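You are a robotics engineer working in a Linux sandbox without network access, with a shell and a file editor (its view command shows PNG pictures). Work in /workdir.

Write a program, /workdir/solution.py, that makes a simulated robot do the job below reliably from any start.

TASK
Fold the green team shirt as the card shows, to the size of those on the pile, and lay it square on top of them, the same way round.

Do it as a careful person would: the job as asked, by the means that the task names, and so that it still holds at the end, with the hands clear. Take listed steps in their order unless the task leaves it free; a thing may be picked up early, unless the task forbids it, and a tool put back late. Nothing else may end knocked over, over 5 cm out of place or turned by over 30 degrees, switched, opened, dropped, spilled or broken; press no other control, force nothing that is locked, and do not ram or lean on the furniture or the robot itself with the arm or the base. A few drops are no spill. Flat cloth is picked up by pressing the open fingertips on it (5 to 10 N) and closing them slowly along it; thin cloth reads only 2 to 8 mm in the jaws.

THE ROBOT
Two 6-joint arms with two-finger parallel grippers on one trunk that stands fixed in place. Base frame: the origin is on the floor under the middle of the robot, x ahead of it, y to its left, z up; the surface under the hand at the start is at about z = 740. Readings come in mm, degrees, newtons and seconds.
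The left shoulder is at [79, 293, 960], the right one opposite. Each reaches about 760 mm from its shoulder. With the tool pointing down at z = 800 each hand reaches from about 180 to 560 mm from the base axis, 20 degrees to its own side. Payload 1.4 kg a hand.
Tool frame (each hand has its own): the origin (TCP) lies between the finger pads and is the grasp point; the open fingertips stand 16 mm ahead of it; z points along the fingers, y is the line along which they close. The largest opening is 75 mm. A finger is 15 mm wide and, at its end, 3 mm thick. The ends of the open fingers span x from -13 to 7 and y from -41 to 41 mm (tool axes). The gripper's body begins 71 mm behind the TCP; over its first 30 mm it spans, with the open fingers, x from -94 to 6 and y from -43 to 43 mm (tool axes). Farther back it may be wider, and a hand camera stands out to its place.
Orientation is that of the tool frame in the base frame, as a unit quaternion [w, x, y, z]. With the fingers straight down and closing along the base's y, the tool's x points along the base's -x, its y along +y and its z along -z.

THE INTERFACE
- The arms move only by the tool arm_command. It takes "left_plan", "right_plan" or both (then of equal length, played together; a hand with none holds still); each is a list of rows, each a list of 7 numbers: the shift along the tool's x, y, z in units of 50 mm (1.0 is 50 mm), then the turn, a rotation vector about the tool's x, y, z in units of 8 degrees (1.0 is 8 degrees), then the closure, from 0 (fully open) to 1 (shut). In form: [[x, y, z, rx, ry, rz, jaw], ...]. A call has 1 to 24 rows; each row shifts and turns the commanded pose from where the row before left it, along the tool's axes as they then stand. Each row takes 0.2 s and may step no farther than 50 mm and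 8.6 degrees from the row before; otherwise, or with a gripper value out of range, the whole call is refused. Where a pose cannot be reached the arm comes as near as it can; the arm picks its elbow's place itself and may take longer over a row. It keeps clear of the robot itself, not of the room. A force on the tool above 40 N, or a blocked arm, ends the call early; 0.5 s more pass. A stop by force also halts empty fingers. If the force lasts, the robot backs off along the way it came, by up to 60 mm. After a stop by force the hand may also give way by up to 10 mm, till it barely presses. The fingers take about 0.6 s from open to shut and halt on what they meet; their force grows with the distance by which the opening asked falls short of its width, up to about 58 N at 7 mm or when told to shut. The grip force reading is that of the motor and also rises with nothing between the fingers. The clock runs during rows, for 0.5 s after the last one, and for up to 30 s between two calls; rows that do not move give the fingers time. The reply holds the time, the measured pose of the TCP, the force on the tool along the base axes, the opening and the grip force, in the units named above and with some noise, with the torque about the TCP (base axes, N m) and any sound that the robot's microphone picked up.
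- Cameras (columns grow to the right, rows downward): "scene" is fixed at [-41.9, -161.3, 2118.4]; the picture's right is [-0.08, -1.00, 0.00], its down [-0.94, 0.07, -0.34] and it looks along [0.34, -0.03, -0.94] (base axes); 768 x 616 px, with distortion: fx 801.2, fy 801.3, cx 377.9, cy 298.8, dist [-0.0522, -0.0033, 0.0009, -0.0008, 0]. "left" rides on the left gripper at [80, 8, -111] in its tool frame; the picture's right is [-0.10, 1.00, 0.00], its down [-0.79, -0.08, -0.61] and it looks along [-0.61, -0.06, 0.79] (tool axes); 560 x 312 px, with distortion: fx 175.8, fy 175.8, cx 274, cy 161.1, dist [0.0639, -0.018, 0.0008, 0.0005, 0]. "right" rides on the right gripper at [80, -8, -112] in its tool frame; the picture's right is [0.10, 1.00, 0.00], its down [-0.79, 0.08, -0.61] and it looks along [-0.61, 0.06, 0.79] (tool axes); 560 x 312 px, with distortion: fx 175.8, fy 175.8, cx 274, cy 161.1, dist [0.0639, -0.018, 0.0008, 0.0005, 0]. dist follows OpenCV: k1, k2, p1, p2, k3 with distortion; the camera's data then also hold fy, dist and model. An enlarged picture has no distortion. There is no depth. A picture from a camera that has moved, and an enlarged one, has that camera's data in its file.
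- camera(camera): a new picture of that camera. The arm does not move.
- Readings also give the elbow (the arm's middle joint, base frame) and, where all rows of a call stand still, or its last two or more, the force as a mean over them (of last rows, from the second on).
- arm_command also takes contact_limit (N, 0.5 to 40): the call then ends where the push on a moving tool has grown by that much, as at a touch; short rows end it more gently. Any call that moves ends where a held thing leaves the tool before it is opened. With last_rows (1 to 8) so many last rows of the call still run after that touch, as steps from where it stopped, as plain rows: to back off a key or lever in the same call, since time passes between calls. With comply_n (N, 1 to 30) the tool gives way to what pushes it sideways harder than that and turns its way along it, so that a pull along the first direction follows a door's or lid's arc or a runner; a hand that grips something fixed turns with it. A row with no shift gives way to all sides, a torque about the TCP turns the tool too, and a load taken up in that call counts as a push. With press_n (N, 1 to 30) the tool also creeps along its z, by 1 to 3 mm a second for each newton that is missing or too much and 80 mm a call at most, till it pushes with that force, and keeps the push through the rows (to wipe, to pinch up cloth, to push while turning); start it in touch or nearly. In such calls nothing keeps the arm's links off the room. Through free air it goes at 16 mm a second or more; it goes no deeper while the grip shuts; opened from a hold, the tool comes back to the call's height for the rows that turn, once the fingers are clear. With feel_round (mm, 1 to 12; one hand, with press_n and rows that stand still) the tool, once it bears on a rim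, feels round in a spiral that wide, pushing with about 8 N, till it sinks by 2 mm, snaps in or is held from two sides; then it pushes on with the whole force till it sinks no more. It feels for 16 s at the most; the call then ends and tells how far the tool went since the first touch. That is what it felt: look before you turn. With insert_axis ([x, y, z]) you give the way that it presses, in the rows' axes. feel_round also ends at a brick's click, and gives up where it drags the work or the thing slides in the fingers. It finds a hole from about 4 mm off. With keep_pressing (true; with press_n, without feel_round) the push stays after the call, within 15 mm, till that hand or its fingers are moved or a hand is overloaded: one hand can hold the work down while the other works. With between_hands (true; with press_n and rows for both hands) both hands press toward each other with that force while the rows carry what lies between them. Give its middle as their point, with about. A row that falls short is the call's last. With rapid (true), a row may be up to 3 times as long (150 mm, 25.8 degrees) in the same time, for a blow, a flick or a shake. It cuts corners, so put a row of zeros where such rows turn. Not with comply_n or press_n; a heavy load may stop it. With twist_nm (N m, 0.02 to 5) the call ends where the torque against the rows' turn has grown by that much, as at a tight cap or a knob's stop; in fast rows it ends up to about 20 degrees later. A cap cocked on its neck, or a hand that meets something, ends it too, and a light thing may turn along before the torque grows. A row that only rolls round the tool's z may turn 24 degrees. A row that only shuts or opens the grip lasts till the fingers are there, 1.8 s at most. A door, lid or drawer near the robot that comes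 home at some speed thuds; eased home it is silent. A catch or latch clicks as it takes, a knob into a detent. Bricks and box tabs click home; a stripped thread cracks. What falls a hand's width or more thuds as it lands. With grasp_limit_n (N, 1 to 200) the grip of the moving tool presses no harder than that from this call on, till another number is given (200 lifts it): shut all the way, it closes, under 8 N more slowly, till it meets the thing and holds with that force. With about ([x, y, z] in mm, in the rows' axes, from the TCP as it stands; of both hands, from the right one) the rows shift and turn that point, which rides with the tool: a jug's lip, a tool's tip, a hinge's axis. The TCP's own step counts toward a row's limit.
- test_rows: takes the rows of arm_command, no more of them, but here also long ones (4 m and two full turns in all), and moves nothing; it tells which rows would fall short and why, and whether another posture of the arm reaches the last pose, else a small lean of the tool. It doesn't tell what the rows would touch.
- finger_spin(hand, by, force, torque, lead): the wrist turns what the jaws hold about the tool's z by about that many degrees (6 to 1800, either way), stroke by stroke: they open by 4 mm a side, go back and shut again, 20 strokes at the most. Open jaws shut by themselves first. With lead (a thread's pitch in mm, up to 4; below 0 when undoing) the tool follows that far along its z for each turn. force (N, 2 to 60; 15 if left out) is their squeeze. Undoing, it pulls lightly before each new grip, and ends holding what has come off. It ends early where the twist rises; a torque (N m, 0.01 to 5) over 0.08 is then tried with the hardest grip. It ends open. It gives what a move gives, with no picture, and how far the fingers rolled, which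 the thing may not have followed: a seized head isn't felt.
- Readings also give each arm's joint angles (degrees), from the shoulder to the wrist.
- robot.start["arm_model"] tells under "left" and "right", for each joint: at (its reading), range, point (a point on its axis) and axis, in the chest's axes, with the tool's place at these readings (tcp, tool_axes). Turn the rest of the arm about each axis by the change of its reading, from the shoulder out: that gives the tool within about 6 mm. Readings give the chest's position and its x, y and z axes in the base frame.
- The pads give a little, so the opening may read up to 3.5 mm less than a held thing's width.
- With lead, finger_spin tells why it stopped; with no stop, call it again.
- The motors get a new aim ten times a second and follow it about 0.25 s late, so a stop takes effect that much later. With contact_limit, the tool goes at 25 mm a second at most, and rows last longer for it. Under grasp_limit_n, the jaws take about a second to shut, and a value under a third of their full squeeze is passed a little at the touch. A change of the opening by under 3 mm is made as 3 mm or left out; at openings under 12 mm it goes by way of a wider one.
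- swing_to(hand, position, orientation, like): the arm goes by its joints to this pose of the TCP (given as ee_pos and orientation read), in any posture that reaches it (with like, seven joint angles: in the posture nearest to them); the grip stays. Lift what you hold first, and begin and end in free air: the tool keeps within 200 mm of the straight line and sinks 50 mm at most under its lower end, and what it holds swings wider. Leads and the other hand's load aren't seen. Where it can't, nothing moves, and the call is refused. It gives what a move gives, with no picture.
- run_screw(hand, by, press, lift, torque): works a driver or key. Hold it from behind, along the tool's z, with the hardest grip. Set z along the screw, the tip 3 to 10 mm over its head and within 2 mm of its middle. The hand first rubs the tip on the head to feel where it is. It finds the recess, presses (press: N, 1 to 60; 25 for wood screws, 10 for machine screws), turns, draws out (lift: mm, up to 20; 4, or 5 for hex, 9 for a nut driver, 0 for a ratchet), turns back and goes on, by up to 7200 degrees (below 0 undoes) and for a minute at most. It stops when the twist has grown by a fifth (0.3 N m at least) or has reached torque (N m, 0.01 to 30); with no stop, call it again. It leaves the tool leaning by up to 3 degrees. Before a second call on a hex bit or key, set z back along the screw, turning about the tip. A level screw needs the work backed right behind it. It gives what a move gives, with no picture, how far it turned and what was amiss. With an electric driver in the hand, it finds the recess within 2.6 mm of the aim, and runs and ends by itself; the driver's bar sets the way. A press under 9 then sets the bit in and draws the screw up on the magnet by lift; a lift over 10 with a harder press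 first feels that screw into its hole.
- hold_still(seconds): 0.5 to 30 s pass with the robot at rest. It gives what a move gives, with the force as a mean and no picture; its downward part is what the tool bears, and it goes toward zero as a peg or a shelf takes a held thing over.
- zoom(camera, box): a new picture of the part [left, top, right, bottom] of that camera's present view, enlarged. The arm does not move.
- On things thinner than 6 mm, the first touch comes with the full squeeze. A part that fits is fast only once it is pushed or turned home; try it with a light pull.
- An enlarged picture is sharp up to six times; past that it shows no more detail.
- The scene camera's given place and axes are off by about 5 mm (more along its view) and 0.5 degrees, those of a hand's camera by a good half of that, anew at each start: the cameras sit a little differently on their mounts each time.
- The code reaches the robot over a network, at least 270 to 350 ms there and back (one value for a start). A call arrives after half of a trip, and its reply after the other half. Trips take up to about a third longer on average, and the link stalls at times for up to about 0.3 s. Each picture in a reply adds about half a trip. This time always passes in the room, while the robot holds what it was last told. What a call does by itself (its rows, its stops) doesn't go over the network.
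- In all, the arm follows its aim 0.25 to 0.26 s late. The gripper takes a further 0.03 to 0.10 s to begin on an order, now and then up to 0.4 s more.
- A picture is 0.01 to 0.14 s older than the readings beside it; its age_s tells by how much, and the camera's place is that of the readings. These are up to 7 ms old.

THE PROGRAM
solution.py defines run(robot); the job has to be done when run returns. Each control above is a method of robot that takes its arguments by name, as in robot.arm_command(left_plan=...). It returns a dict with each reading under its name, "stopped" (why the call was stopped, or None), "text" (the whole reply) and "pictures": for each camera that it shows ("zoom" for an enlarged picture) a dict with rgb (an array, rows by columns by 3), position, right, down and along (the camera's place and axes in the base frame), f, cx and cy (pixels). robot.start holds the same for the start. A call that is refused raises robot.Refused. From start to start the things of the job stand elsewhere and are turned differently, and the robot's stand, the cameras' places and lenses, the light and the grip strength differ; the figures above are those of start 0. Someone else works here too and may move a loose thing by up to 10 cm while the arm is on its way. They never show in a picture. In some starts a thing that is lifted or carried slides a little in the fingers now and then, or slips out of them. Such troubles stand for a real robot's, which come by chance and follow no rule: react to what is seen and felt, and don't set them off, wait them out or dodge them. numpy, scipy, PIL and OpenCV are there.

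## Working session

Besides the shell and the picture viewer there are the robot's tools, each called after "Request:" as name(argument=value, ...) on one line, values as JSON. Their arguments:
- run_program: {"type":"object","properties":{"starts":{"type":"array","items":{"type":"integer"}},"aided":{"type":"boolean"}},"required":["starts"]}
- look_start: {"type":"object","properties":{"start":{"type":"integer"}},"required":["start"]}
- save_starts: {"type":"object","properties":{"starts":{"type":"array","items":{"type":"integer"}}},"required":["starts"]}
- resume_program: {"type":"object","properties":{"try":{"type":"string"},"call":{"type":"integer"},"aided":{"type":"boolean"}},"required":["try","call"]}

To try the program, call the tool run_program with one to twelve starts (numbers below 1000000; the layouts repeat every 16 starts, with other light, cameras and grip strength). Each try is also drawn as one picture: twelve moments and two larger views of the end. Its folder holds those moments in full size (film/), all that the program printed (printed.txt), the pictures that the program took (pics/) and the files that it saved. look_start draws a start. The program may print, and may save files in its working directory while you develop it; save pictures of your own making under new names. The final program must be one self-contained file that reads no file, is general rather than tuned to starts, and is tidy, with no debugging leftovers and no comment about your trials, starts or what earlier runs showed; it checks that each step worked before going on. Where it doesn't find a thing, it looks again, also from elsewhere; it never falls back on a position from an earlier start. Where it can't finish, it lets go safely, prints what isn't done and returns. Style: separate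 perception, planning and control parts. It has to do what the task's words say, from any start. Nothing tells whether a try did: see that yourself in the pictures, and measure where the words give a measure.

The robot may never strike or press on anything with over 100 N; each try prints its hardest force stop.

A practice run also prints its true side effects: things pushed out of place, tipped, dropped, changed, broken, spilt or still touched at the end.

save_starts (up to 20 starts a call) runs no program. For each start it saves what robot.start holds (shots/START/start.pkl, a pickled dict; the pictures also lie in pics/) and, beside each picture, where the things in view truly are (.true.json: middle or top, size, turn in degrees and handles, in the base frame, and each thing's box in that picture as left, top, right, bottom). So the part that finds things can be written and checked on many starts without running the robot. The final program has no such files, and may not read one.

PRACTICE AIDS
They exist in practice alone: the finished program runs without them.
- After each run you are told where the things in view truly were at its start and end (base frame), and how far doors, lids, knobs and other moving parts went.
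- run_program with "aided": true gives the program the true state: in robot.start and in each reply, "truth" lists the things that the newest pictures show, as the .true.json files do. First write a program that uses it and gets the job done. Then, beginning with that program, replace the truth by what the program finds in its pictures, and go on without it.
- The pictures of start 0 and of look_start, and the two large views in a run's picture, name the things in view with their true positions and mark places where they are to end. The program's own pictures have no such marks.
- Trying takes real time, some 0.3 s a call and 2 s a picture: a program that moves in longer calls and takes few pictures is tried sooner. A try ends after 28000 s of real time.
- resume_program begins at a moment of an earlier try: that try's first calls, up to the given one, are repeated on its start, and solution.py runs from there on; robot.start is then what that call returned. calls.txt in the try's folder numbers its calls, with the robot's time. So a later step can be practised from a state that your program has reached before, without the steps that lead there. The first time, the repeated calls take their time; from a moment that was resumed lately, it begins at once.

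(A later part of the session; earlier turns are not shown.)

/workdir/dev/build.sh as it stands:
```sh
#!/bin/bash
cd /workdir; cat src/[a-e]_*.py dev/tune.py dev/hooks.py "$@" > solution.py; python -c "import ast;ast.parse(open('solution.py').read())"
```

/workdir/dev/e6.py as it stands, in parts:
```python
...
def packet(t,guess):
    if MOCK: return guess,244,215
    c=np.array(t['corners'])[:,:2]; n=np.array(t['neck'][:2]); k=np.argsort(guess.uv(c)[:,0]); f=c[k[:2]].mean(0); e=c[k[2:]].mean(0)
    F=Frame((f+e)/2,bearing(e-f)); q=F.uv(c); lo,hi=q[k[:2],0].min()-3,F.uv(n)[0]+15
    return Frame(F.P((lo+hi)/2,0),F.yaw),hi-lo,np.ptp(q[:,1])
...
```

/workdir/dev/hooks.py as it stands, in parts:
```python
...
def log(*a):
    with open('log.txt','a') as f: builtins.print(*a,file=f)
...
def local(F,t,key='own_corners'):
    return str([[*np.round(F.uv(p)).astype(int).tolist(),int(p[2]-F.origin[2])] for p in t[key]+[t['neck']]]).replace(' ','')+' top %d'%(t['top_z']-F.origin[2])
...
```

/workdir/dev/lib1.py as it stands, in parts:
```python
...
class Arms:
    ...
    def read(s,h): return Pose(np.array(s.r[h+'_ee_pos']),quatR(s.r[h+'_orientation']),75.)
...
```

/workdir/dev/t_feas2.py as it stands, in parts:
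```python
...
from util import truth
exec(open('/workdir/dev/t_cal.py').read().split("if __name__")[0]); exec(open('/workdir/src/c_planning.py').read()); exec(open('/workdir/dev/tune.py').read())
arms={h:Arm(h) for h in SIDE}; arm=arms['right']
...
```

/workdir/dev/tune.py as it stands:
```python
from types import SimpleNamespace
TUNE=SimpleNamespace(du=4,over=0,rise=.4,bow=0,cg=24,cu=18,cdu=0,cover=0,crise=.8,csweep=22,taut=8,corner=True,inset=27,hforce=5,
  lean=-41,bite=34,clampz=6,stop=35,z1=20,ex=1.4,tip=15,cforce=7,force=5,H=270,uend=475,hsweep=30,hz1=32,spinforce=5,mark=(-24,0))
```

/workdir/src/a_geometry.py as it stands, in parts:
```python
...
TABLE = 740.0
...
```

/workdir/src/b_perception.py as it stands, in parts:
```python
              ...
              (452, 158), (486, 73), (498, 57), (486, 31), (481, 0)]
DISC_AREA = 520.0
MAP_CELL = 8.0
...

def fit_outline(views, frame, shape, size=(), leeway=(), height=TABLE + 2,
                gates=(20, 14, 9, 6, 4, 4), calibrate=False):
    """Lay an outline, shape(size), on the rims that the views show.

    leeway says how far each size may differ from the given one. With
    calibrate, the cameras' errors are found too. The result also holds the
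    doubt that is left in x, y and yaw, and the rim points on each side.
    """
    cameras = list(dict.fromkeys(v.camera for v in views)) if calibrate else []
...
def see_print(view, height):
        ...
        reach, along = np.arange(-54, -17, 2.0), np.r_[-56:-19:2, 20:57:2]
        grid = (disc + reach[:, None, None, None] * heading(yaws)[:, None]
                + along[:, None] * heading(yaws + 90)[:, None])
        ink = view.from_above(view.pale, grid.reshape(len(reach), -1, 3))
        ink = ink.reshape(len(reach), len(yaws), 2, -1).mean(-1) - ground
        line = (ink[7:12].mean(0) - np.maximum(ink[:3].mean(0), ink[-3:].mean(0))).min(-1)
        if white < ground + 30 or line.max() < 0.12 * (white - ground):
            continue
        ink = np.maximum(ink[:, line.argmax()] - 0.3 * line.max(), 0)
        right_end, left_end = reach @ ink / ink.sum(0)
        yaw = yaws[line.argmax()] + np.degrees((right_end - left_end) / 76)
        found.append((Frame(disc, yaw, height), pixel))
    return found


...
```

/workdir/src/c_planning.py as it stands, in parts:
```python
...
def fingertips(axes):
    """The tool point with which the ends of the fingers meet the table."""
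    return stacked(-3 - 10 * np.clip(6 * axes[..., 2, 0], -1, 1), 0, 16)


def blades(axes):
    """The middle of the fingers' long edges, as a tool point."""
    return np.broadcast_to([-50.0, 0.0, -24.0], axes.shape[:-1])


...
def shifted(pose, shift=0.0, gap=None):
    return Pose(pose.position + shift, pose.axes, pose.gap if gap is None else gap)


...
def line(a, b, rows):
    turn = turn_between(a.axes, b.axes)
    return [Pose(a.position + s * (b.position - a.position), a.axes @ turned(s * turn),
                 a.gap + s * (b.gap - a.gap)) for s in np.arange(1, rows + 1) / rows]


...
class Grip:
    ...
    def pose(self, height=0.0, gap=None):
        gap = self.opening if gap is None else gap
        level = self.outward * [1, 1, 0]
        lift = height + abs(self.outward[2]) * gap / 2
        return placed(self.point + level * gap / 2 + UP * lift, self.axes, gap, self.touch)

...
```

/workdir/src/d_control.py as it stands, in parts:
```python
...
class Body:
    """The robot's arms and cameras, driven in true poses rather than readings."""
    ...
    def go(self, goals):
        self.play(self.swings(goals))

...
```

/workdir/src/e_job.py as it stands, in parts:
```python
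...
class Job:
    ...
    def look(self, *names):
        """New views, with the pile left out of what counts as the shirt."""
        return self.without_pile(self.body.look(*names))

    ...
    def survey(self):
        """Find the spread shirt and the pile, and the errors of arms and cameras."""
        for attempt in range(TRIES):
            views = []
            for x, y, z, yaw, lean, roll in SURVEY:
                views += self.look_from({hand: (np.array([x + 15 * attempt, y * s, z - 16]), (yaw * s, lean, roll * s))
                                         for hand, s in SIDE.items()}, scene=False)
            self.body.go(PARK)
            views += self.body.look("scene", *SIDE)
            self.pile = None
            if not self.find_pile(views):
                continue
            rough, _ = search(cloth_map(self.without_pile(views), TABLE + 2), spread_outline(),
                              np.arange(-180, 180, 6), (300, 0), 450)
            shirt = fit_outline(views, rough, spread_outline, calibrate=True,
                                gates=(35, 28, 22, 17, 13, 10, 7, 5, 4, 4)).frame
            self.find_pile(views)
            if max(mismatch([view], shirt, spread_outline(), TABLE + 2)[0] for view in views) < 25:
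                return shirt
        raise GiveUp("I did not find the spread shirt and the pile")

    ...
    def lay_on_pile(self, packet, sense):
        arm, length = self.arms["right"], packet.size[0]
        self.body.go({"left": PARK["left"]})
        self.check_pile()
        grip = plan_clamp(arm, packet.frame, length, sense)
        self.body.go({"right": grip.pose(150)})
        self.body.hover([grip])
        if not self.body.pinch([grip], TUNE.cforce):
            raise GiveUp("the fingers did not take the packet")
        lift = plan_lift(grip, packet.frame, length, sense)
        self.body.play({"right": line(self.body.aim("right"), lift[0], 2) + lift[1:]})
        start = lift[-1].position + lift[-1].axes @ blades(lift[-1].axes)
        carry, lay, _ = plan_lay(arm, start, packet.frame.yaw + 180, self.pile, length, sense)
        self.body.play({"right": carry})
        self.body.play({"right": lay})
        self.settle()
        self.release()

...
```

Request:
run_program(starts=[16,17,18,19,21,22,23,24,26,59,28,46], aided=true)

```text
start 16: the program ran to its end; ended at 108 s after 68 calls; force stops 0; side effects: none; picture: runs/010_start16/film.png
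truly, at the start (base frame, mm): green team shirt middle [499.0, 65.0, 742.0], its own corners (two of the hem, then the upper outer ends) [[241.0, -119.0, 742.0], [238.0, 246.0, 743.0], [624.0, 341.0, 743.0], [628.0, -208.0, 743.0]], the middle of its top edge [723.0, 67.0, 742.0], 100% lying open; folded team shirt middle [334.0, -324.0, 792.0], turned -103.0 degrees; folded team shirt middle [335.0, -340.0, 771.0], turned -101.0 degrees; folded team shirt middle [342.0, -333.0, 750.0], turned -104.0 degrees
truly, at the end (base frame, mm): green team shirt middle [499.0, 65.0, 742.0], its own corners (two of the hem, then the upper outer ends) [[241.0, -119.0, 742.0], [238.0, 246.0, 743.0], [624.0, 341.0, 743.0], [628.0, -208.0, 743.0]], the middle of its top edge [723.0, 67.0, 742.0], 100% lying open; folded team shirt middle [334.0, -324.0, 792.0], turned -103.0 degrees; folded team shirt middle [335.0, -340.0, 771.0], turned -101.0 degrees; folded team shirt middle [342.0, -333.0, 750.0], turned -104.0 degrees; folding card middle [688.0, -471.0, 873.0], turned -89.0 degrees

start 17: the program ran to its end; ended at 104 s after 85 calls; force stops 0; side effects: none; picture: runs/010_start17/film.png
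truly, at the start (base frame, mm): green team shirt middle [518.0, 131.0, 742.0], its own corners (two of the hem, then the upper outer ends) [[255.0, -47.0, 742.0], [261.0, 318.0, 743.0], [649.0, 403.0, 743.0], [640.0, -146.0, 743.0]], the middle of its top edge [742.0, 127.0, 742.0], 100% lying open; folded team shirt middle [454.0, -311.0, 792.0], turned -87.0 degrees; folded team shirt middle [461.0, -314.0, 771.0], turned -86.0 degrees; folded team shirt middle [465.0, -310.0, 750.0], turned -88.0 degrees
truly, at the end (base frame, mm): green team shirt middle [518.0, 131.0, 742.0], its own corners (two of the hem, then the upper outer ends) [[255.0, -47.0, 742.0], [261.0, 318.0, 743.0], [649.0, 403.0, 743.0], [640.0, -146.0, 743.0]], the middle of its top edge [742.0, 127.0, 742.0], 100% lying open; folded team shirt middle [454.0, -311.0, 792.0], turned -87.0 degrees; folded team shirt middle [461.0, -314.0, 771.0], turned -86.0 degrees; folded team shirt middle [465.0, -310.0, 750.0], turned -88.0 degrees
Not done: I did not find the spread shirt and the pile

start 18: the program ran to its end; ended at 109 s after 68 calls; force stops 0; side effects: none; picture: runs/010_start18/film.png
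truly, at the start (base frame, mm): green team shirt middle [453.0, -38.0, 742.0], its own corners (two of the hem, then the upper outer ends) [[177.0, -195.0, 742.0], [212.0, 169.0, 743.0], [606.0, 223.0, 743.0], [553.0, -323.0, 743.0]], the middle of its top edge [676.0, -59.0, 742.0], 100% lying open; folded team shirt middle [411.0, -517.0, 792.0], turned -69.0 degrees; folded team shirt middle [417.0, -522.0, 771.0], turned -68.0 degrees; folded team shirt middle [420.0, -512.0, 750.0], turned -70.0 degrees
truly, at the end (base frame, mm): green team shirt middle [453.0, -38.0, 742.0], its own corners (two of the hem, then the upper outer ends) [[177.0, -195.0, 742.0], [212.0, 169.0, 743.0], [606.0, 223.0, 743.0], [553.0, -323.0, 743.0]], the middle of its top edge [676.0, -59.0, 742.0], 100% lying open; folded team shirt middle [411.0, -517.0, 792.0], turned -69.0 degrees; folded team shirt middle [417.0, -522.0, 771.0], turned -68.0 degrees; folded team shirt middle [420.0, -512.0, 750.0], turned -70.0 degrees; folding card middle [704.0, -594.0, 873.0], turned -88.0 degrees

start 19: the program ran to its end; ended at 107 s after 68 calls; force stops 0; side effects: none; picture: runs/010_start19/film.png
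truly, at the start (base frame, mm): green team shirt middle [498.0, 71.0, 742.0], its own corners (two of the hem, then the upper outer ends) [[249.0, -127.0, 742.0], [228.0, 238.0, 743.0], [609.0, 352.0, 743.0], [641.0, -196.0, 743.0]], the middle of its top edge [722.0, 83.0, 742.0], 100% lying open; folded team shirt middle [461.0, -420.0, 792.0], turned -102.0 degrees; folded team shirt middle [462.0, -435.0, 771.0], turned -101.0 degrees; folded team shirt middle [468.0, -429.0, 750.0], turned -104.0 degrees
truly, at the end (base frame, mm): green team shirt middle [498.0, 71.0, 742.0], its own corners (two of the hem, then the upper outer ends) [[249.0, -127.0, 742.0], [228.0, 238.0, 743.0], [609.0, 352.0, 743.0], [641.0, -196.0, 743.0]], the middle of its top edge [722.0, 83.0, 742.0], 100% lying open; folded team shirt middle [461.0, -420.0, 792.0], turned -102.0 degrees; folded team shirt middle [462.0, -435.0, 771.0], turned -101.0 degrees; folded team shirt middle [468.0, -429.0, 750.0], turned -104.0 degrees

start 21: the program ran to its end; ended at 41 s after 34 calls; force stops 0; side effects: none; picture: runs/010_start21/film.png
truly, at the start (base frame, mm): green team shirt middle [455.0, 145.0, 742.0], its own corners (two of the hem, then the upper outer ends) [[210.0, -57.0, 742.0], [182.0, 307.0, 743.0], [560.0, 428.0, 743.0], [603.0, -119.0, 743.0]], the middle of its top edge [678.0, 162.0, 742.0], 100% lying open; folded team shirt middle [323.0, -308.0, 792.0], turned -100.0 degrees; folded team shirt middle [324.0, -322.0, 771.0], turned -99.0 degrees; folded team shirt middle [331.0, -318.0, 750.0], turned -102.0 degrees
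truly, at the end (base frame, mm): green team shirt middle [455.0, 145.0, 742.0], its own corners (two of the hem, then the upper outer ends) [[210.0, -57.0, 742.0], [182.0, 307.0, 743.0], [560.0, 428.0, 743.0], [603.0, -119.0, 743.0]], the middle of its top edge [678.0, 162.0, 742.0], 100% lying open; folded team shirt middle [323.0, -308.0, 792.0], turned -100.0 degrees; folded team shirt middle [324.0, -322.0, 771.0], turned -99.0 degrees; folded team shirt middle [331.0, -318.0, 750.0], turned -102.0 degrees; folding card middle [667.0, -409.0, 873.0], turned -81.0 degrees

start 22: the program ran to its end; ended at 110 s after 68 calls; force stops 0; side effects: none; picture: runs/010_start22/film.png
truly, at the start (base frame, mm): green team shirt middle [483.0, 32.0, 742.0], its own corners (two of the hem, then the upper outer ends) [[206.0, -124.0, 742.0], [243.0, 239.0, 743.0], [637.0, 293.0, 743.0], [582.0, -254.0, 742.0]], the middle of its top edge [706.0, 10.0, 742.0], 100% lying open; folded team shirt middle [406.0, -473.0, 792.0], turned -91.0 degrees; folded team shirt middle [409.0, -480.0, 771.0], turned -90.0 degrees; folded team shirt middle [414.0, -476.0, 750.0], turned -93.0 degrees
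truly, at the end (base frame, mm): green team shirt middle [483.0, 32.0, 742.0], its own corners (two of the hem, then the upper outer ends) [[206.0, -124.0, 742.0], [243.0, 239.0, 743.0], [637.0, 293.0, 743.0], [582.0, -254.0, 742.0]], the middle of its top edge [706.0, 10.0, 742.0], 100% lying open; folded team shirt middle [406.0, -473.0, 792.0], turned -91.0 degrees; folded team shirt middle [409.0, -480.0, 771.0], turned -90.0 degrees; folded team shirt middle [414.0, -476.0, 750.0], turned -93.0 degrees; folding card middle [716.0, -563.0, 873.0], turned -88.0 degrees
solution.py:513: RuntimeWarning: invalid value encountered in divide
  right_end, left_end = reach @ ink / ink.sum(0)

start 23: the program ran to its end; ended at 41 s after 34 calls; force stops 0; side effects: none; picture: runs/010_start23/film.png
truly, at the start (base frame, mm): green team shirt middle [459.0, 165.0, 742.0], its own corners (two of the hem, then the upper outer ends) [[170.0, 34.0, 742.0], [237.0, 392.0, 743.0], [634.0, 412.0, 743.0], [533.0, -128.0, 743.0]], the middle of its top edge [679.0, 124.0, 742.0], 100% lying open; folded team shirt middle [320.0, -271.0, 792.0], turned -101.0 degrees; folded team shirt middle [321.0, -286.0, 771.0], turned -100.0 degrees; folded team shirt middle [327.0, -281.0, 750.0], turned -103.0 degrees
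truly, at the end (base frame, mm): green team shirt middle [459.0, 165.0, 742.0], its own corners (two of the hem, then the upper outer ends) [[170.0, 34.0, 742.0], [237.0, 392.0, 743.0], [634.0, 412.0, 743.0], [533.0, -128.0, 743.0]], the middle of its top edge [679.0, 124.0, 742.0], 100% lying open; folded team shirt middle [320.0, -271.0, 792.0], turned -101.0 degrees; folded team shirt middle [321.0, -286.0, 771.0], turned -100.0 degrees; folded team shirt middle [327.0, -281.0, 750.0], turned -103.0 degrees; folding card middle [690.0, -387.0, 873.0], turned -94.0 degrees
solution.py:513: RuntimeWarning: invalid value encountered in divide
  right_end, left_end = reach @ ink / ink.sum(0)

start 24: the program ran to its end; ended at 102 s after 85 calls; force stops 0; side effects: none; picture: runs/010_start24/film.png
truly, at the start (base frame, mm): green team shirt middle [540.0, 71.0, 742.0], its own corners (two of the hem, then the upper outer ends) [[291.0, -126.0, 742.0], [270.0, 238.0, 743.0], [651.0, 352.0, 743.0], [682.0, -196.0, 743.0]], the middle of its top edge [764.0, 83.0, 742.0], 100% lying open; folded team shirt middle [434.0, -356.0, 792.0], turned -112.0 degrees; folded team shirt middle [433.0, -365.0, 771.0], turned -111.0 degrees; folded team shirt middle [441.0, -359.0, 750.0], turned -113.0 degrees
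truly, at the end (base frame, mm): green team shirt middle [540.0, 71.0, 742.0], its own corners (two of the hem, then the upper outer ends) [[291.0, -126.0, 742.0], [270.0, 238.0, 743.0], [651.0, 352.0, 743.0], [682.0, -196.0, 743.0]], the middle of its top edge [764.0, 83.0, 742.0], 100% lying open; folded team shirt middle [434.0, -356.0, 792.0], turned -112.0 degrees; folded team shirt middle [433.0, -365.0, 771.0], turned -111.0 degrees; folded team shirt middle [441.0, -359.0, 750.0], turned -113.0 degrees
Not done: I did not find the spread shirt and the pile

start 26: the program ran to its end; ended at 109 s after 68 calls; force stops 0; side effects: none; picture: runs/010_start26/film.png
truly, at the start (base frame, mm): green team shirt middle [519.0, 63.0, 742.0], its own corners (two of the hem, then the upper outer ends) [[314.0, -179.0, 742.0], [221.0, 173.0, 743.0], [571.0, 361.0, 743.0], [712.0, -170.0, 743.0]], the middle of its top edge [735.0, 121.0, 742.0], 100% lying open; folded team shirt middle [361.0, -353.0, 792.0], turned -88.0 degrees; folded team shirt middle [368.0, -358.0, 771.0], turned -87.0 degrees; folded team shirt middle [370.0, -354.0, 750.0], turned -90.0 degrees
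truly, at the end (base frame, mm): green team shirt middle [519.0, 63.0, 742.0], its own corners (two of the hem, then the upper outer ends) [[314.0, -179.0, 742.0], [221.0, 173.0, 743.0], [571.0, 361.0, 743.0], [712.0, -170.0, 743.0]], the middle of its top edge [735.0, 121.0, 742.0], 100% lying open; folded team shirt middle [361.0, -353.0, 792.0], turned -88.0 degrees; folded team shirt middle [368.0, -358.0, 771.0], turned -87.0 degrees; folded team shirt middle [370.0, -354.0, 750.0], turned -90.0 degrees; folding card middle [669.0, -513.0, 873.0], turned -91.0 degrees

start 59: the program ran to its end; ended at 112 s after 68 calls; force stops 0; side effects: none; picture: runs/010_start59/film.png
truly, at the start (base frame, mm): green team shirt middle [460.0, -67.0, 742.0], its own corners (two of the hem, then the upper outer ends) [[199.0, -248.0, 742.0], [201.0, 117.0, 743.0], [588.0, 207.0, 743.0], [585.0, -342.0, 743.0]], the middle of its top edge [684.0, -68.0, 742.0], 100% lying open; folded team shirt middle [393.0, -559.0, 792.0], turned -62.0 degrees; folded team shirt middle [399.0, -564.0, 771.0], turned -61.0 degrees; folded team shirt middle [401.0, -556.0, 750.0], turned -64.0 degrees
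truly, at the end (base frame, mm): green team shirt middle [460.0, -67.0, 742.0], its own corners (two of the hem, then the upper outer ends) [[199.0, -248.0, 742.0], [201.0, 117.0, 743.0], [588.0, 207.0, 743.0], [585.0, -342.0, 743.0]], the middle of its top edge [684.0, -68.0, 742.0], 100% lying open; folded team shirt middle [393.0, -559.0, 792.0], turned -62.0 degrees; folded team shirt middle [399.0, -564.0, 771.0], turned -61.0 degrees; folded team shirt middle [401.0, -556.0, 750.0], turned -64.0 degrees; folding card middle [689.0, -567.0, 873.0], turned -85.0 degrees

start 28: the program ran to its end; ended at 108 s after 68 calls; force stops 0; side effects: none; picture: runs/010_start28/film.png
truly, at the start (base frame, mm): green team shirt middle [532.0, 19.0, 742.0], its own corners (two of the hem, then the upper outer ends) [[275.0, -167.0, 742.0], [269.0, 197.0, 743.0], [654.0, 296.0, 743.0], [663.0, -253.0, 743.0]], the middle of its top edge [756.0, 23.0, 742.0], 100% lying open; folded team shirt middle [331.0, -337.0, 792.0], turned -92.0 degrees; folded team shirt middle [333.0, -344.0, 771.0], turned -91.0 degrees; folded team shirt middle [339.0, -340.0, 750.0], turned -93.0 degrees
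truly, at the end (base frame, mm): green team shirt middle [532.0, 19.0, 742.0], its own corners (two of the hem, then the upper outer ends) [[275.0, -167.0, 742.0], [269.0, 197.0, 743.0], [654.0, 296.0, 743.0], [663.0, -253.0, 743.0]], the middle of its top edge [756.0, 23.0, 742.0], 100% lying open; folded team shirt middle [331.0, -337.0, 792.0], turned -92.0 degrees; folded team shirt middle [333.0, -344.0, 771.0], turned -91.0 degrees; folded team shirt middle [339.0, -340.0, 750.0], turned -93.0 degrees; folding card middle [686.0, -500.0, 873.0], turned -93.0 degrees

start 46: the program ran to its end; ended at 40 s after 34 calls; force stops 0; side effects: none; picture: runs/010_start46/film.png
truly, at the start (base frame, mm): green team shirt middle [530.0, 168.0, 742.0], its own corners (two of the hem, then the upper outer ends) [[302.0, -53.0, 742.0], [245.0, 307.0, 743.0], [613.0, 458.0, 743.0], [698.0, -84.0, 743.0]], the middle of its top edge [751.0, 202.0, 742.0], 100% lying open; folded team shirt middle [439.0, -268.0, 792.0], turned -96.0 degrees; folded team shirt middle [441.0, -278.0, 771.0], turned -95.0 degrees; folded team shirt middle [447.0, -275.0, 750.0], turned -97.0 degrees
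truly, at the end (base frame, mm): green team shirt middle [530.0, 168.0, 742.0], its own corners (two of the hem, then the upper outer ends) [[302.0, -53.0, 742.0], [245.0, 307.0, 743.0], [613.0, 458.0, 743.0], [698.0, -84.0, 743.0]], the middle of its top edge [751.0, 202.0, 742.0], 100% lying open; folded team shirt middle [439.0, -268.0, 792.0], turned -96.0 degrees; folded team shirt middle [441.0, -278.0, 771.0], turned -95.0 degrees; folded team shirt middle [447.0, -275.0, 750.0], turned -97.0 degrees
```

```bash
cd /workdir; for k in 16 17 18 19 21 22 23 24 26 59 28 46; do echo == $k; grep -h "shirt err\|pile err\|mismatch\|STOP\|errors" runs/010_start$k/log.txt | cut -c1-200 | head -8; done; grep -h TOUCH runs/010_start{16,19,26}/log.txt | cut -c1-130
```

```text
== 16
    errors [ 0.5  0.2 -0.2  1.6 -2.1 -0.   2.8 -1.  -0.4 -1.   0.3 -6.7] [ 1.  -0.2  0.5 -0.4 -1.5  5.  -1.6 -9.1 -0.5 -1.4 -2.9 -5. ] [-0.7  6.1  3.1  0.   0.1 -0.2]
shirt err [-8.6 -4.6] -0.03
pile err [-2.9 -1.9] 0.2 relative to shirt [5.6 3.5]
== 17
   mismatch 1 [355.   0.]
   mismatch 1 [296.   0.]
   mismatch 1 [310.   0.]
== 18
    errors [-0.5  0.3  0.9  0.8 -0.1 -1.5  0.   2.5  1.1 -8.7  1.2 -2.7] [-0.2  0.2  1.1  0.5 -0.1  1.6  2.4 -0.7  0.1 -7.3  0.3 -1.4] [-1.1 -0.9 -5.7 -0.2  0.5  0.1]
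shirt err [-14.4  -2.4] -0.3
pile err [-0.9  3.7] -1.2 relative to shirt [14.5  6.8]
== 19
    errors [  0.4   0.4   0.2  -4.9  -1.7  -1.  -10.2   4.    2.8   0.    0.9  -3.3] [  0.5   0.1  -0.1  -0.4  -0.9  -2.1   4.5   1.2  -1.    2.1   0.5 -10.1] [ 3.  -2.7 -5.4  0.2 -0.3 -0.4]
shirt err [3.3 0.1] -0.21
pile err [5.1 6.7] -1.1 relative to shirt [5.1 5.7]
== 21
    errors [-0.2  0.3  0.6 -2.6 -0.2  2.5 -0.9 -8.6  0.4  2.   1.8 -5.9] [ 0.2 -0.4  1.3 -1.6 -0.5  0.   3.3 -5.7  1.1  1.6  0.6 -6.2] [-1.6  8.2 -3.4 -0.5 -0.1 -0.2]
shirt err [-0.5 -5.7] -0.4
pile err [ 3.  -1.1] -0.8 relative to shirt [6.2 4.5]
== 22
    errors [-0.3  0.1  0.4  2.5  2.9 -1.9  7.9 -8.5 -3.  -1.9  0.8 -3.6] [ 1.  -0.2  0.3 -3.  -0.3 -0.2 -8.8 -7.  -0.5 -2.2 -0.  -5.2] [ 0.5  8.5 -6.6 -0.3  0.3  0.1]
shirt err [-5.7 -3. ] 0.2
pile err [3.5 3.3] -0.1 relative to shirt [7.2 5.7]
== 23
    errors [ 0.7 -0.2  1.3  1.8 -0.5 -2.8  8.1 -2.7 -0.6  3.9 -0.9 -6.8] [-0.2 -0.7  2.2 -2.7  2.7  0.5 -4.  -8.3  2.2 -1.3 -0.2 -4.2] [-2.1  6.1 -1.9  0.1 -0.1  0.2]
shirt err [-11.1  -7. ] 0.3
pile err [-3.8 -1. ] -0.1 relative to shirt [5.  4.9]
== 24
   mismatch 1 [120.   0.]
   mismatch 1 [107.   0.]
   mismatch 1 [86.  0.]
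== 26
    errors [-0.2  0.3  0.8  3.9  1.1 -2.5 13.9 -3.1 -1.1 -2.7  0.1  0.7] [ 0.6  0.3 -0.4 -0.1  1.1 -5.9 -5.4 -4.8 -0.9  0.  -0.7 -7.8] [-4.3  4.3 -4.1 -0.2 -0.1  0.7]
shirt err [-11.3  -0.9] 0.47
pile err [-4.6  1.7] -0.2 relative to shirt [4.2 3.5]
== 59
    errors [-0.3 -0.5  1.9 -0.7  1.2  2.3  0.6 -2.9 -1.2  0.7  1.5 -5.5] [ 0.5 -0.   0.6  0.3  0.5 -2.7  1.8  1.  -2.5 -2.   1.8 -7.7] [-1.1  0.8 -5.2  0.4  0.5 -0.1]
shirt err [-12.3   1.6] 0.33
pile err [ 4.8 11.4] -0.0 relative to shirt [8.4 9.5]
== 28
    errors [-1.1 -0.3 -0.4 -4.5 -0.5  3.8 -5.6  0.4 -1.9 -2.2  0.6 -5.4] [ 0.3  0.2 -0.3 -0.7 -3.1  1.8  3.  -0.9 -1.8 -1.3  0.3 -1. ] [ 0.8  0.8  1.  -0.5  0.1 -0.1]
shirt err [ 8.4 -5. ] -0.85
pile err [ 6.6 -4. ] -0.5 relative to shirt [3.2 1.5]
== 46
    errors [-0.   0.1 -0.5 -0.1 -0.3  0.1 -8.4  3.  -1.2 -2.9  0.1 -6.1] [ 0.7  0.6 -0.9  5.1  0.5  1.2 12.4 -6.9 -2.1  2.5 -1.9 -9.2] [-2.   2.1 -0.9 -0.2  0.2 -0.4]
shirt err [-12.9   2.5] -0.08
pile err [-7.9 -0.5] 0.5 relative to shirt [ 5.7 -0.7]
TOUCH 0 5 [-80.2   0.5  -0.3] 14.6 [-1.4 -1.9 -1.4] [-0.2, 0.7, 4.0] [-0.05, 0.09, 0.0]
TOUCH 20 5 [-80.1  20.1  -0.7] 16.2 [-1.9 -1.8 -1.2] [0.5, 0.1, 3.0] [0.0, 0.08, -0.03]
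TOUCH -20 5 [-79.8 -18.9  -0.6] 16.0 [-2.  -4.2 -3.5] [-0.2, -1.3, 4.6] [-0.06, -0.14, -0.03]
TOUCH -32 5 [-80.5 -33.3  -0.5] 14.9 [ 0.2 -3.5  8.7] [-1.3, -2.1, 9.6] [-0.16, 0.12, 0.16]
TOUCH -36 5 [-80.  -36.6  -0.4] 15.2 [-0.9 -1.3  5.2] [-1.9, -0.9, 7.5] [-0.15, 0.05, 0.1]
TOUCH -39 5 [-80.1 -38.9  -0.4] 15.3 [-2.  -1.8  2.5] [-2.1, -0.1, 8.4] [-0.67, -0.29, -0.26]
TOUCH -42 5 [-79.8 -41.8  -0.5] 20.3 [-1.  -2.6  4.7] [-2.2, -0.2, 10.0] [-1.31, -0.48, -0.34]
TOUCH -45 5 [-79.8 -44.9  -0.7] 26.2 [-1.  -2.3  7.8] [-3.1, -0.2, 12.8] [-1.3, -0.46, -0.42]
TOUCH -48 5 [-80.  -47.7  -0.4] 31.2 [-0.7 -1.5 10.1] [-1.9, -1.0, 13.8] [-1.46, -0.27, -0.31]
TOUCH -53 5 [-80.  -53.8  -0.6] 41.2 [-0.2 -1.6 15.7] [-2.8, -1.8, 16.9] [-1.85, -0.47, -0.43]
TOUCH -42 12 [-80.  -41.3  -0.5] 18.6 [-0.9 -3.9  3. ] [-3.1, 0.4, 18.1] [-1.59, -0.47, -0.4]
TOUCH 0 5 [-79.9   0.7  -0.4] 11.8 [-2.1 -2.5 -4.2] [-0.1, 0.9, 2.8] [-0.08, 0.02, 0.0]
TOUCH 20 5 [-80.   19.6  -0.5] 13.1 [-4.  -0.5 -4.3] [-0.5, -0.4, 3.4] [0.03, 0.02, -0.08]
TOUCH -20 5 [-79.9 -18.4  -0.6] 13.6 [-2.4 -4.4 -5.9] [0.7, 0.3, 2.8] [-0.06, 0.03, 0.01]
TOUCH -32 5 [-80.5 -32.7  -0.5] 13.0 [-1.2 -0.9  6.8] [-0.5, -1.4, 8.6] [-0.21, 0.16, 0.1]
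TOUCH -36 5 [-80.2 -36.1  -0.6] 13.0 [-1.1 -0.1  3.1] [0.6, -1.3, 6.7] [-0.17, 0.15, 0.06]
TOUCH -39 5 [-80.1 -38.5  -0.4] 13.1 [-2.  -0.8  0.3] [-0.5, 0.4, 6.8] [-0.57, 0.06, 0.09]
TOUCH -42 5 [-80.4 -41.5  -1. ] 18.2 [-1.2 -0.5  2.5] [1.0, 1.1, 6.5] [-0.7, 0.06, -0.03]
TOUCH -45 5 [-80.  -44.7  -1. ] 24.1 [-2.4 -0.9  5.7] [-2.6, 0.4, 11.1] [-1.24, -0.34, -0.22]
TOUCH -48 5 [-80.2 -47.9  -1.1] 29.7 [-1.2 -0.7  8.6] [0.2, -0.8, 12.1] [-1.37, -0.09, 0.08]
TOUCH -53 5 [-80.1 -53.4  -1.1] 39.3 [-0.7 -0.6 13.8] [-1.7, -0.9, 15.2] [-1.67, -0.28, -0.16]
TOUCH -42 12 [-80.6 -40.7  -1.1] 16.8 [-1.4 -1.5  1.2] [-2.5, 1.0, 17.6] [-1.87, -0.49, -0.42]
TOUCH 0 5 [-80.    0.4  -1. ] 12.7 [-4.2 -1.8 -3.3] [1.4, 0.5, 2.1] [-0.02, 0.0, -0.01]
TOUCH 20 5 [-80.1  19.7  -1.2] 14.5 [-6.1 -1.2 -2.9] [-0.1, 0.1, 1.6] [0.02, -0.01, -0.02]
TOUCH -20 5 [-79.9 -18.4  -1.2] 14.6 [-3.6 -3.9 -4.9] [0.6, -0.3, 2.5] [-0.04, -0.08, -0.01]
TOUCH -32 5 [-80.6 -32.8  -0.4] 13.3 [ 0.8 -0.1  7.2] [-1.0, -1.9, 9.9] [-0.15, 0.24, 0.11]
TOUCH -36 5 [-80.5 -36.4  -0.5] 13.7 [-0.9  0.3  3.7] [-1.5, -0.1, 6.8] [-0.12, 0.21, 0.06]
TOUCH -39 5 [-80.2 -38.8  -0.6] 14.6 [-1.5 -0.7  1.7] [-0.9, 0.8, 6.5] [-0.59, 0.13, 0.02]
TOUCH -42 5 [-80.4 -41.8  -1. ] 19.2 [ 0.4 -0.3  3.6] [-1.2, 1.1, 8.3] [-0.77, 0.09, -0.09]
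TOUCH -45 5 [-80.6 -44.7  -1. ] 24.2 [ 1.7 -0.4  5.8] [0.0, 0.8, 10.8] [-1.16, 0.22, 0.08]
TOUCH -48 5 [-80.3 -47.9  -1. ] 29.8 [0.9 0.2 8.7] [-1.2, -0.3, 12.4] [-1.35, -0.08, -0.05]
TOUCH -53 5 [-80.6 -53.4  -1.1] 38.7 [ 3.1 -0.5 13.2] [-2.2, 0.2, 14.8] [-1.53, -0.07, -0.06]
TOUCH -42 12 [-80.5 -41.3  -1.1] 16.9 [ 0.5 -1.9  1.3] [1.0, 0.1, 15.1] [-1.36, -0.04, -0.2]
```

```bash
cd /workdir; grep -h "TOUCH 0 5\|TOUCH -36 \|TOUCH -45 " runs/010_start*/log.txt | cut -c1-60; python - <<'E'
import re
def sub(f,a,b):
    s=open(f).read(); assert a in s,(f,a); open(f,'w').write(s.replace(a,b))
P='/workdir/src/c_planning.py'; J='/workdir/src/e_job.py'; B='/workdir/src/b_perception.py'
sub(P,"-3 - 10 * np.clip(6 * axes[..., 2, 0], -1, 1)","-7 * np.clip(6 * axes[..., 2, 0], -1, 1)")
sub(P,"[-50.0, 0.0, -24.0]","[-51.0, 0.0, -19.0]")
sub(B,"ink = np.maximum(ink[:, line.argmax()] - 0.3 * line.max(), 0)","ink = np.maximum(ink[:, line.argmax()] - 0.3 * line.max(), 1e-3)")
sub(B,"height=TABLE + 2","height=RIM")
sub(B,"DISC_AREA =","RIM = TABLE + 4                               # the height of the spread shirt's rim\nDISC_AREA =")
s=open(J).read().replace("TABLE + 2)","RIM)").replace("height=TABLE + 2,","height=RIM,"); open(J,'w').write(s)
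sub(J,"RIM)[0] for view in views) < 25","RIM)[0] for view in views[:-3]) < 25")
sub('/workdir/dev/tune.py',"lean=-41","lean=-38"); sub('/workdir/dev/tune.py',"force=5,H","force=6,H"); sub('/workdir/dev/tune.py',"cforce=7","cforce=8"); sub('/workdir/dev/tune.py',"spinforce=5","spinforce=6")
E
cat > dev/snap.py <<'E'
def snap(name,*cams):
    f=getattr(Job,name)
    def g(s,*a,**k):
        r=f(s,*a,**k); s.body.look(*cams)
        if D.truth: log('    snap',name,D.n,local(D.F,D.truth))
        return r
    setattr(Job,name,g)
_fs=Job.fold_sides
def fold_sides(s,shirt): D.F=shirt; return _fs(s,shirt)
Job.fold_sides=fold_sides
snap('flip','scene')
_ps=Body.play
def play(s,paths):
    _ps(s,paths)
    if getattr(D,'laying',0) and s.aims['right'].gap<30: s.look('scene')
Body.play=play
_lp=Job.lay_on_pile
def lay_on_pile(s,*a): D.laying=1; _lp(s,*a); D.laying=0
Job.lay_on_pile=lay_on_pile
E
cat > dev/x2.py <<'E'
V={'A':dict(corner=False,du=4,over=0),'B':dict(du=0,bow=-15),'C':dict(du=8),'D':dict(cg=30,cu=26,du=4,rise=.6)}
PLAN={0:('A',8,34),3:('B',8,34),12:('C',8,34),8:('D',8,34),1:('A',14,42),6:('B',14,42),10:('C',14,42),13:('D',14,42),4:('A',2,28),9:('B',2,28),2:('C',2,28),11:('D',2,28)}
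_v,_t,_b=PLAN[START%16]; TUNE.__dict__.update(V[_v],taut=_t,bite=_b); log('VARIANT',_v,_t,_b)
E
dev/build.sh dev/snap.py dev/x2.py; python dev/sim.py 0 3 12 8 1 6 10 13 4 9 2 11; grep -n "====\|!!margin\|Traceback\|Error" /tmp/dry/log.txt | awk '{k=$2$3; if(k!=p) print; p=k}' | cut -c1-120 | head -40
```

```text
TOUCH 0 5 [-80.2   0.5  -0.3] 14.6 [-1.4 -1.9 -1.4] [-0.2, 0
TOUCH -36 5 [-80.  -36.6  -0.4] 15.2 [-0.9 -1.3  5.2] [-1.9,
TOUCH -45 5 [-79.8 -44.9  -0.7] 26.2 [-1.  -2.3  7.8] [-3.1,
TOUCH 0 5 [-79.9   0.6  -0.7] 13.6 [-2.8 -2.  -2.4] [0.2, -0
TOUCH -36 5 [-80.2 -36.7  -0.5] 14.8 [-0.8  0.4  4.9] [-1.4,
TOUCH -45 5 [-80.  -44.7  -0.6] 25.5 [ 0.1 -1.1  7.2] [-4.3,
TOUCH 0 5 [-79.9   0.7  -0.4] 11.8 [-2.1 -2.5 -4.2] [-0.1, 0
TOUCH -36 5 [-80.2 -36.1  -0.6] 13.0 [-1.1 -0.1  3.1] [0.6, 
TOUCH -45 5 [-80.  -44.7  -1. ] 24.1 [-2.4 -0.9  5.7] [-2.6,
TOUCH 0 5 [-79.9   0.3  -1.1] 12.5 [-4.9 -1.  -3.5] [0.7, 0.
TOUCH -36 5 [-80.1 -36.5  -0.6] 14.0 [-0.4  0.6  4. ] [0.2, 
TOUCH -45 5 [-80.1 -44.5  -0.6] 24.3 [1.  0.7 5.9] [0.1, 0.0
TOUCH 0 5 [-80.    0.4  -1. ] 12.7 [-4.2 -1.8 -3.3] [1.4, 0.
TOUCH -36 5 [-80.5 -36.4  -0.5] 13.7 [-0.9  0.3  3.7] [-1.5,
TOUCH -45 5 [-80.6 -44.7  -1. ] 24.2 [ 1.7 -0.4  5.8] [0.0, 
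TOUCH 0 5 [-80.    0.6   0.1] 13.5 [ 0.4 -2.1 -2.5] [-1.0, -
TOUCH -36 5 [-80.2 -36.4  -0.5] 14.4 [-0.3  0.2  4.4] [-1.0,
TOUCH -45 5 [-79.9 -44.7  -0.6] 25.2 [1.3 0.4 6.9] [-3.7, 0.
TOUCH 0 5 [-80.    0.5  -1.2] 10.7 [-5.5 -2.1 -5.3] [-0.4, -
TOUCH -36 5 [-80.2 -36.3  -0.6] 12.8 [-1.1  0.4  2.8] [-3.1,
TOUCH -45 5 [-80.4 -44.7  -0.9] 23.3 [ 0.8 -0.8  4.9] [0.1, 
2:==== start 0
80:==== start 3
151:   !!margin right [481.  12. 912.] 0
169:==== start 12
240:   !!margin right [ 463. -211.  946.] -1
266:==== start 8
337:   !!margin right [ 491. -207.  938.] 0
363:==== start 1
424:   !!margin right [489. -49. 928.] -1
446:==== start 6
534:==== start 10
622:==== start 13
716:==== start 4
783:   !!margin right [ 509. -106.  930.] 0
805:==== start 9
876:   !!margin right [493. -61. 926.] 0
898:==== start 2
975:   !!margin right [481.  12. 912.] 0
1003:==== start 11
1080:   !!margin right [519. -47. 912.] 0
```

```bash
cd /workdir; cat > dev/ed.py <<'E'
A,B,P,C,J=['/workdir/src/'+n for n in ('a_geometry.py','b_perception.py','c_planning.py','d_control.py','e_job.py')]; T='/workdir/dev/tune.py'
def sub(f,a,b):
    s=open(f).read(); assert s.count(a)==1,(f,a,s.count(a)); open(f,'w').write(s.replace(a,b))
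def between(f,a,z,b):
    s=open(f).read(); i=s.index(a); k=s.index(z,i) if z else len(s); open(f,'w').write(s[:i]+b+s[k:])
E
python - <<'E'
exec(open('/workdir/dev/ed.py').read())
sub(J,'self.body.go({"right": grip.pose(150)})','self.body.go({"right": shifted(grip.pose(130), 60 * packet.frame.u)})')
E
dev/build.sh dev/snap.py dev/x2.py; python dev/sim.py 0 3 12 8 1 6 10 13 4 9 2 11; grep -n "!!margin\|Traceback\|Error" /tmp/dry/log.txt | head
```

```text
951:   !!margin right [ 280. -518.  879.] -1
952:   !!margin right [ 285. -516.  903.] -4
953:   !!margin right [ 289. -515.  926.] -8
955:   !!margin right [ 290. -513.  921.] -7
956:   !!margin right [ 291. -513.  918.] -6
957:   !!margin right [ 293. -514.  915.] -5
958:   !!margin right [ 296. -517.  913.] -4
959:   !!margin right [ 300. -520.  913.] -3
960:   !!margin right [ 305. -524.  914.] -1
961:   !!margin right [ 312. -528.  916.] 0
```

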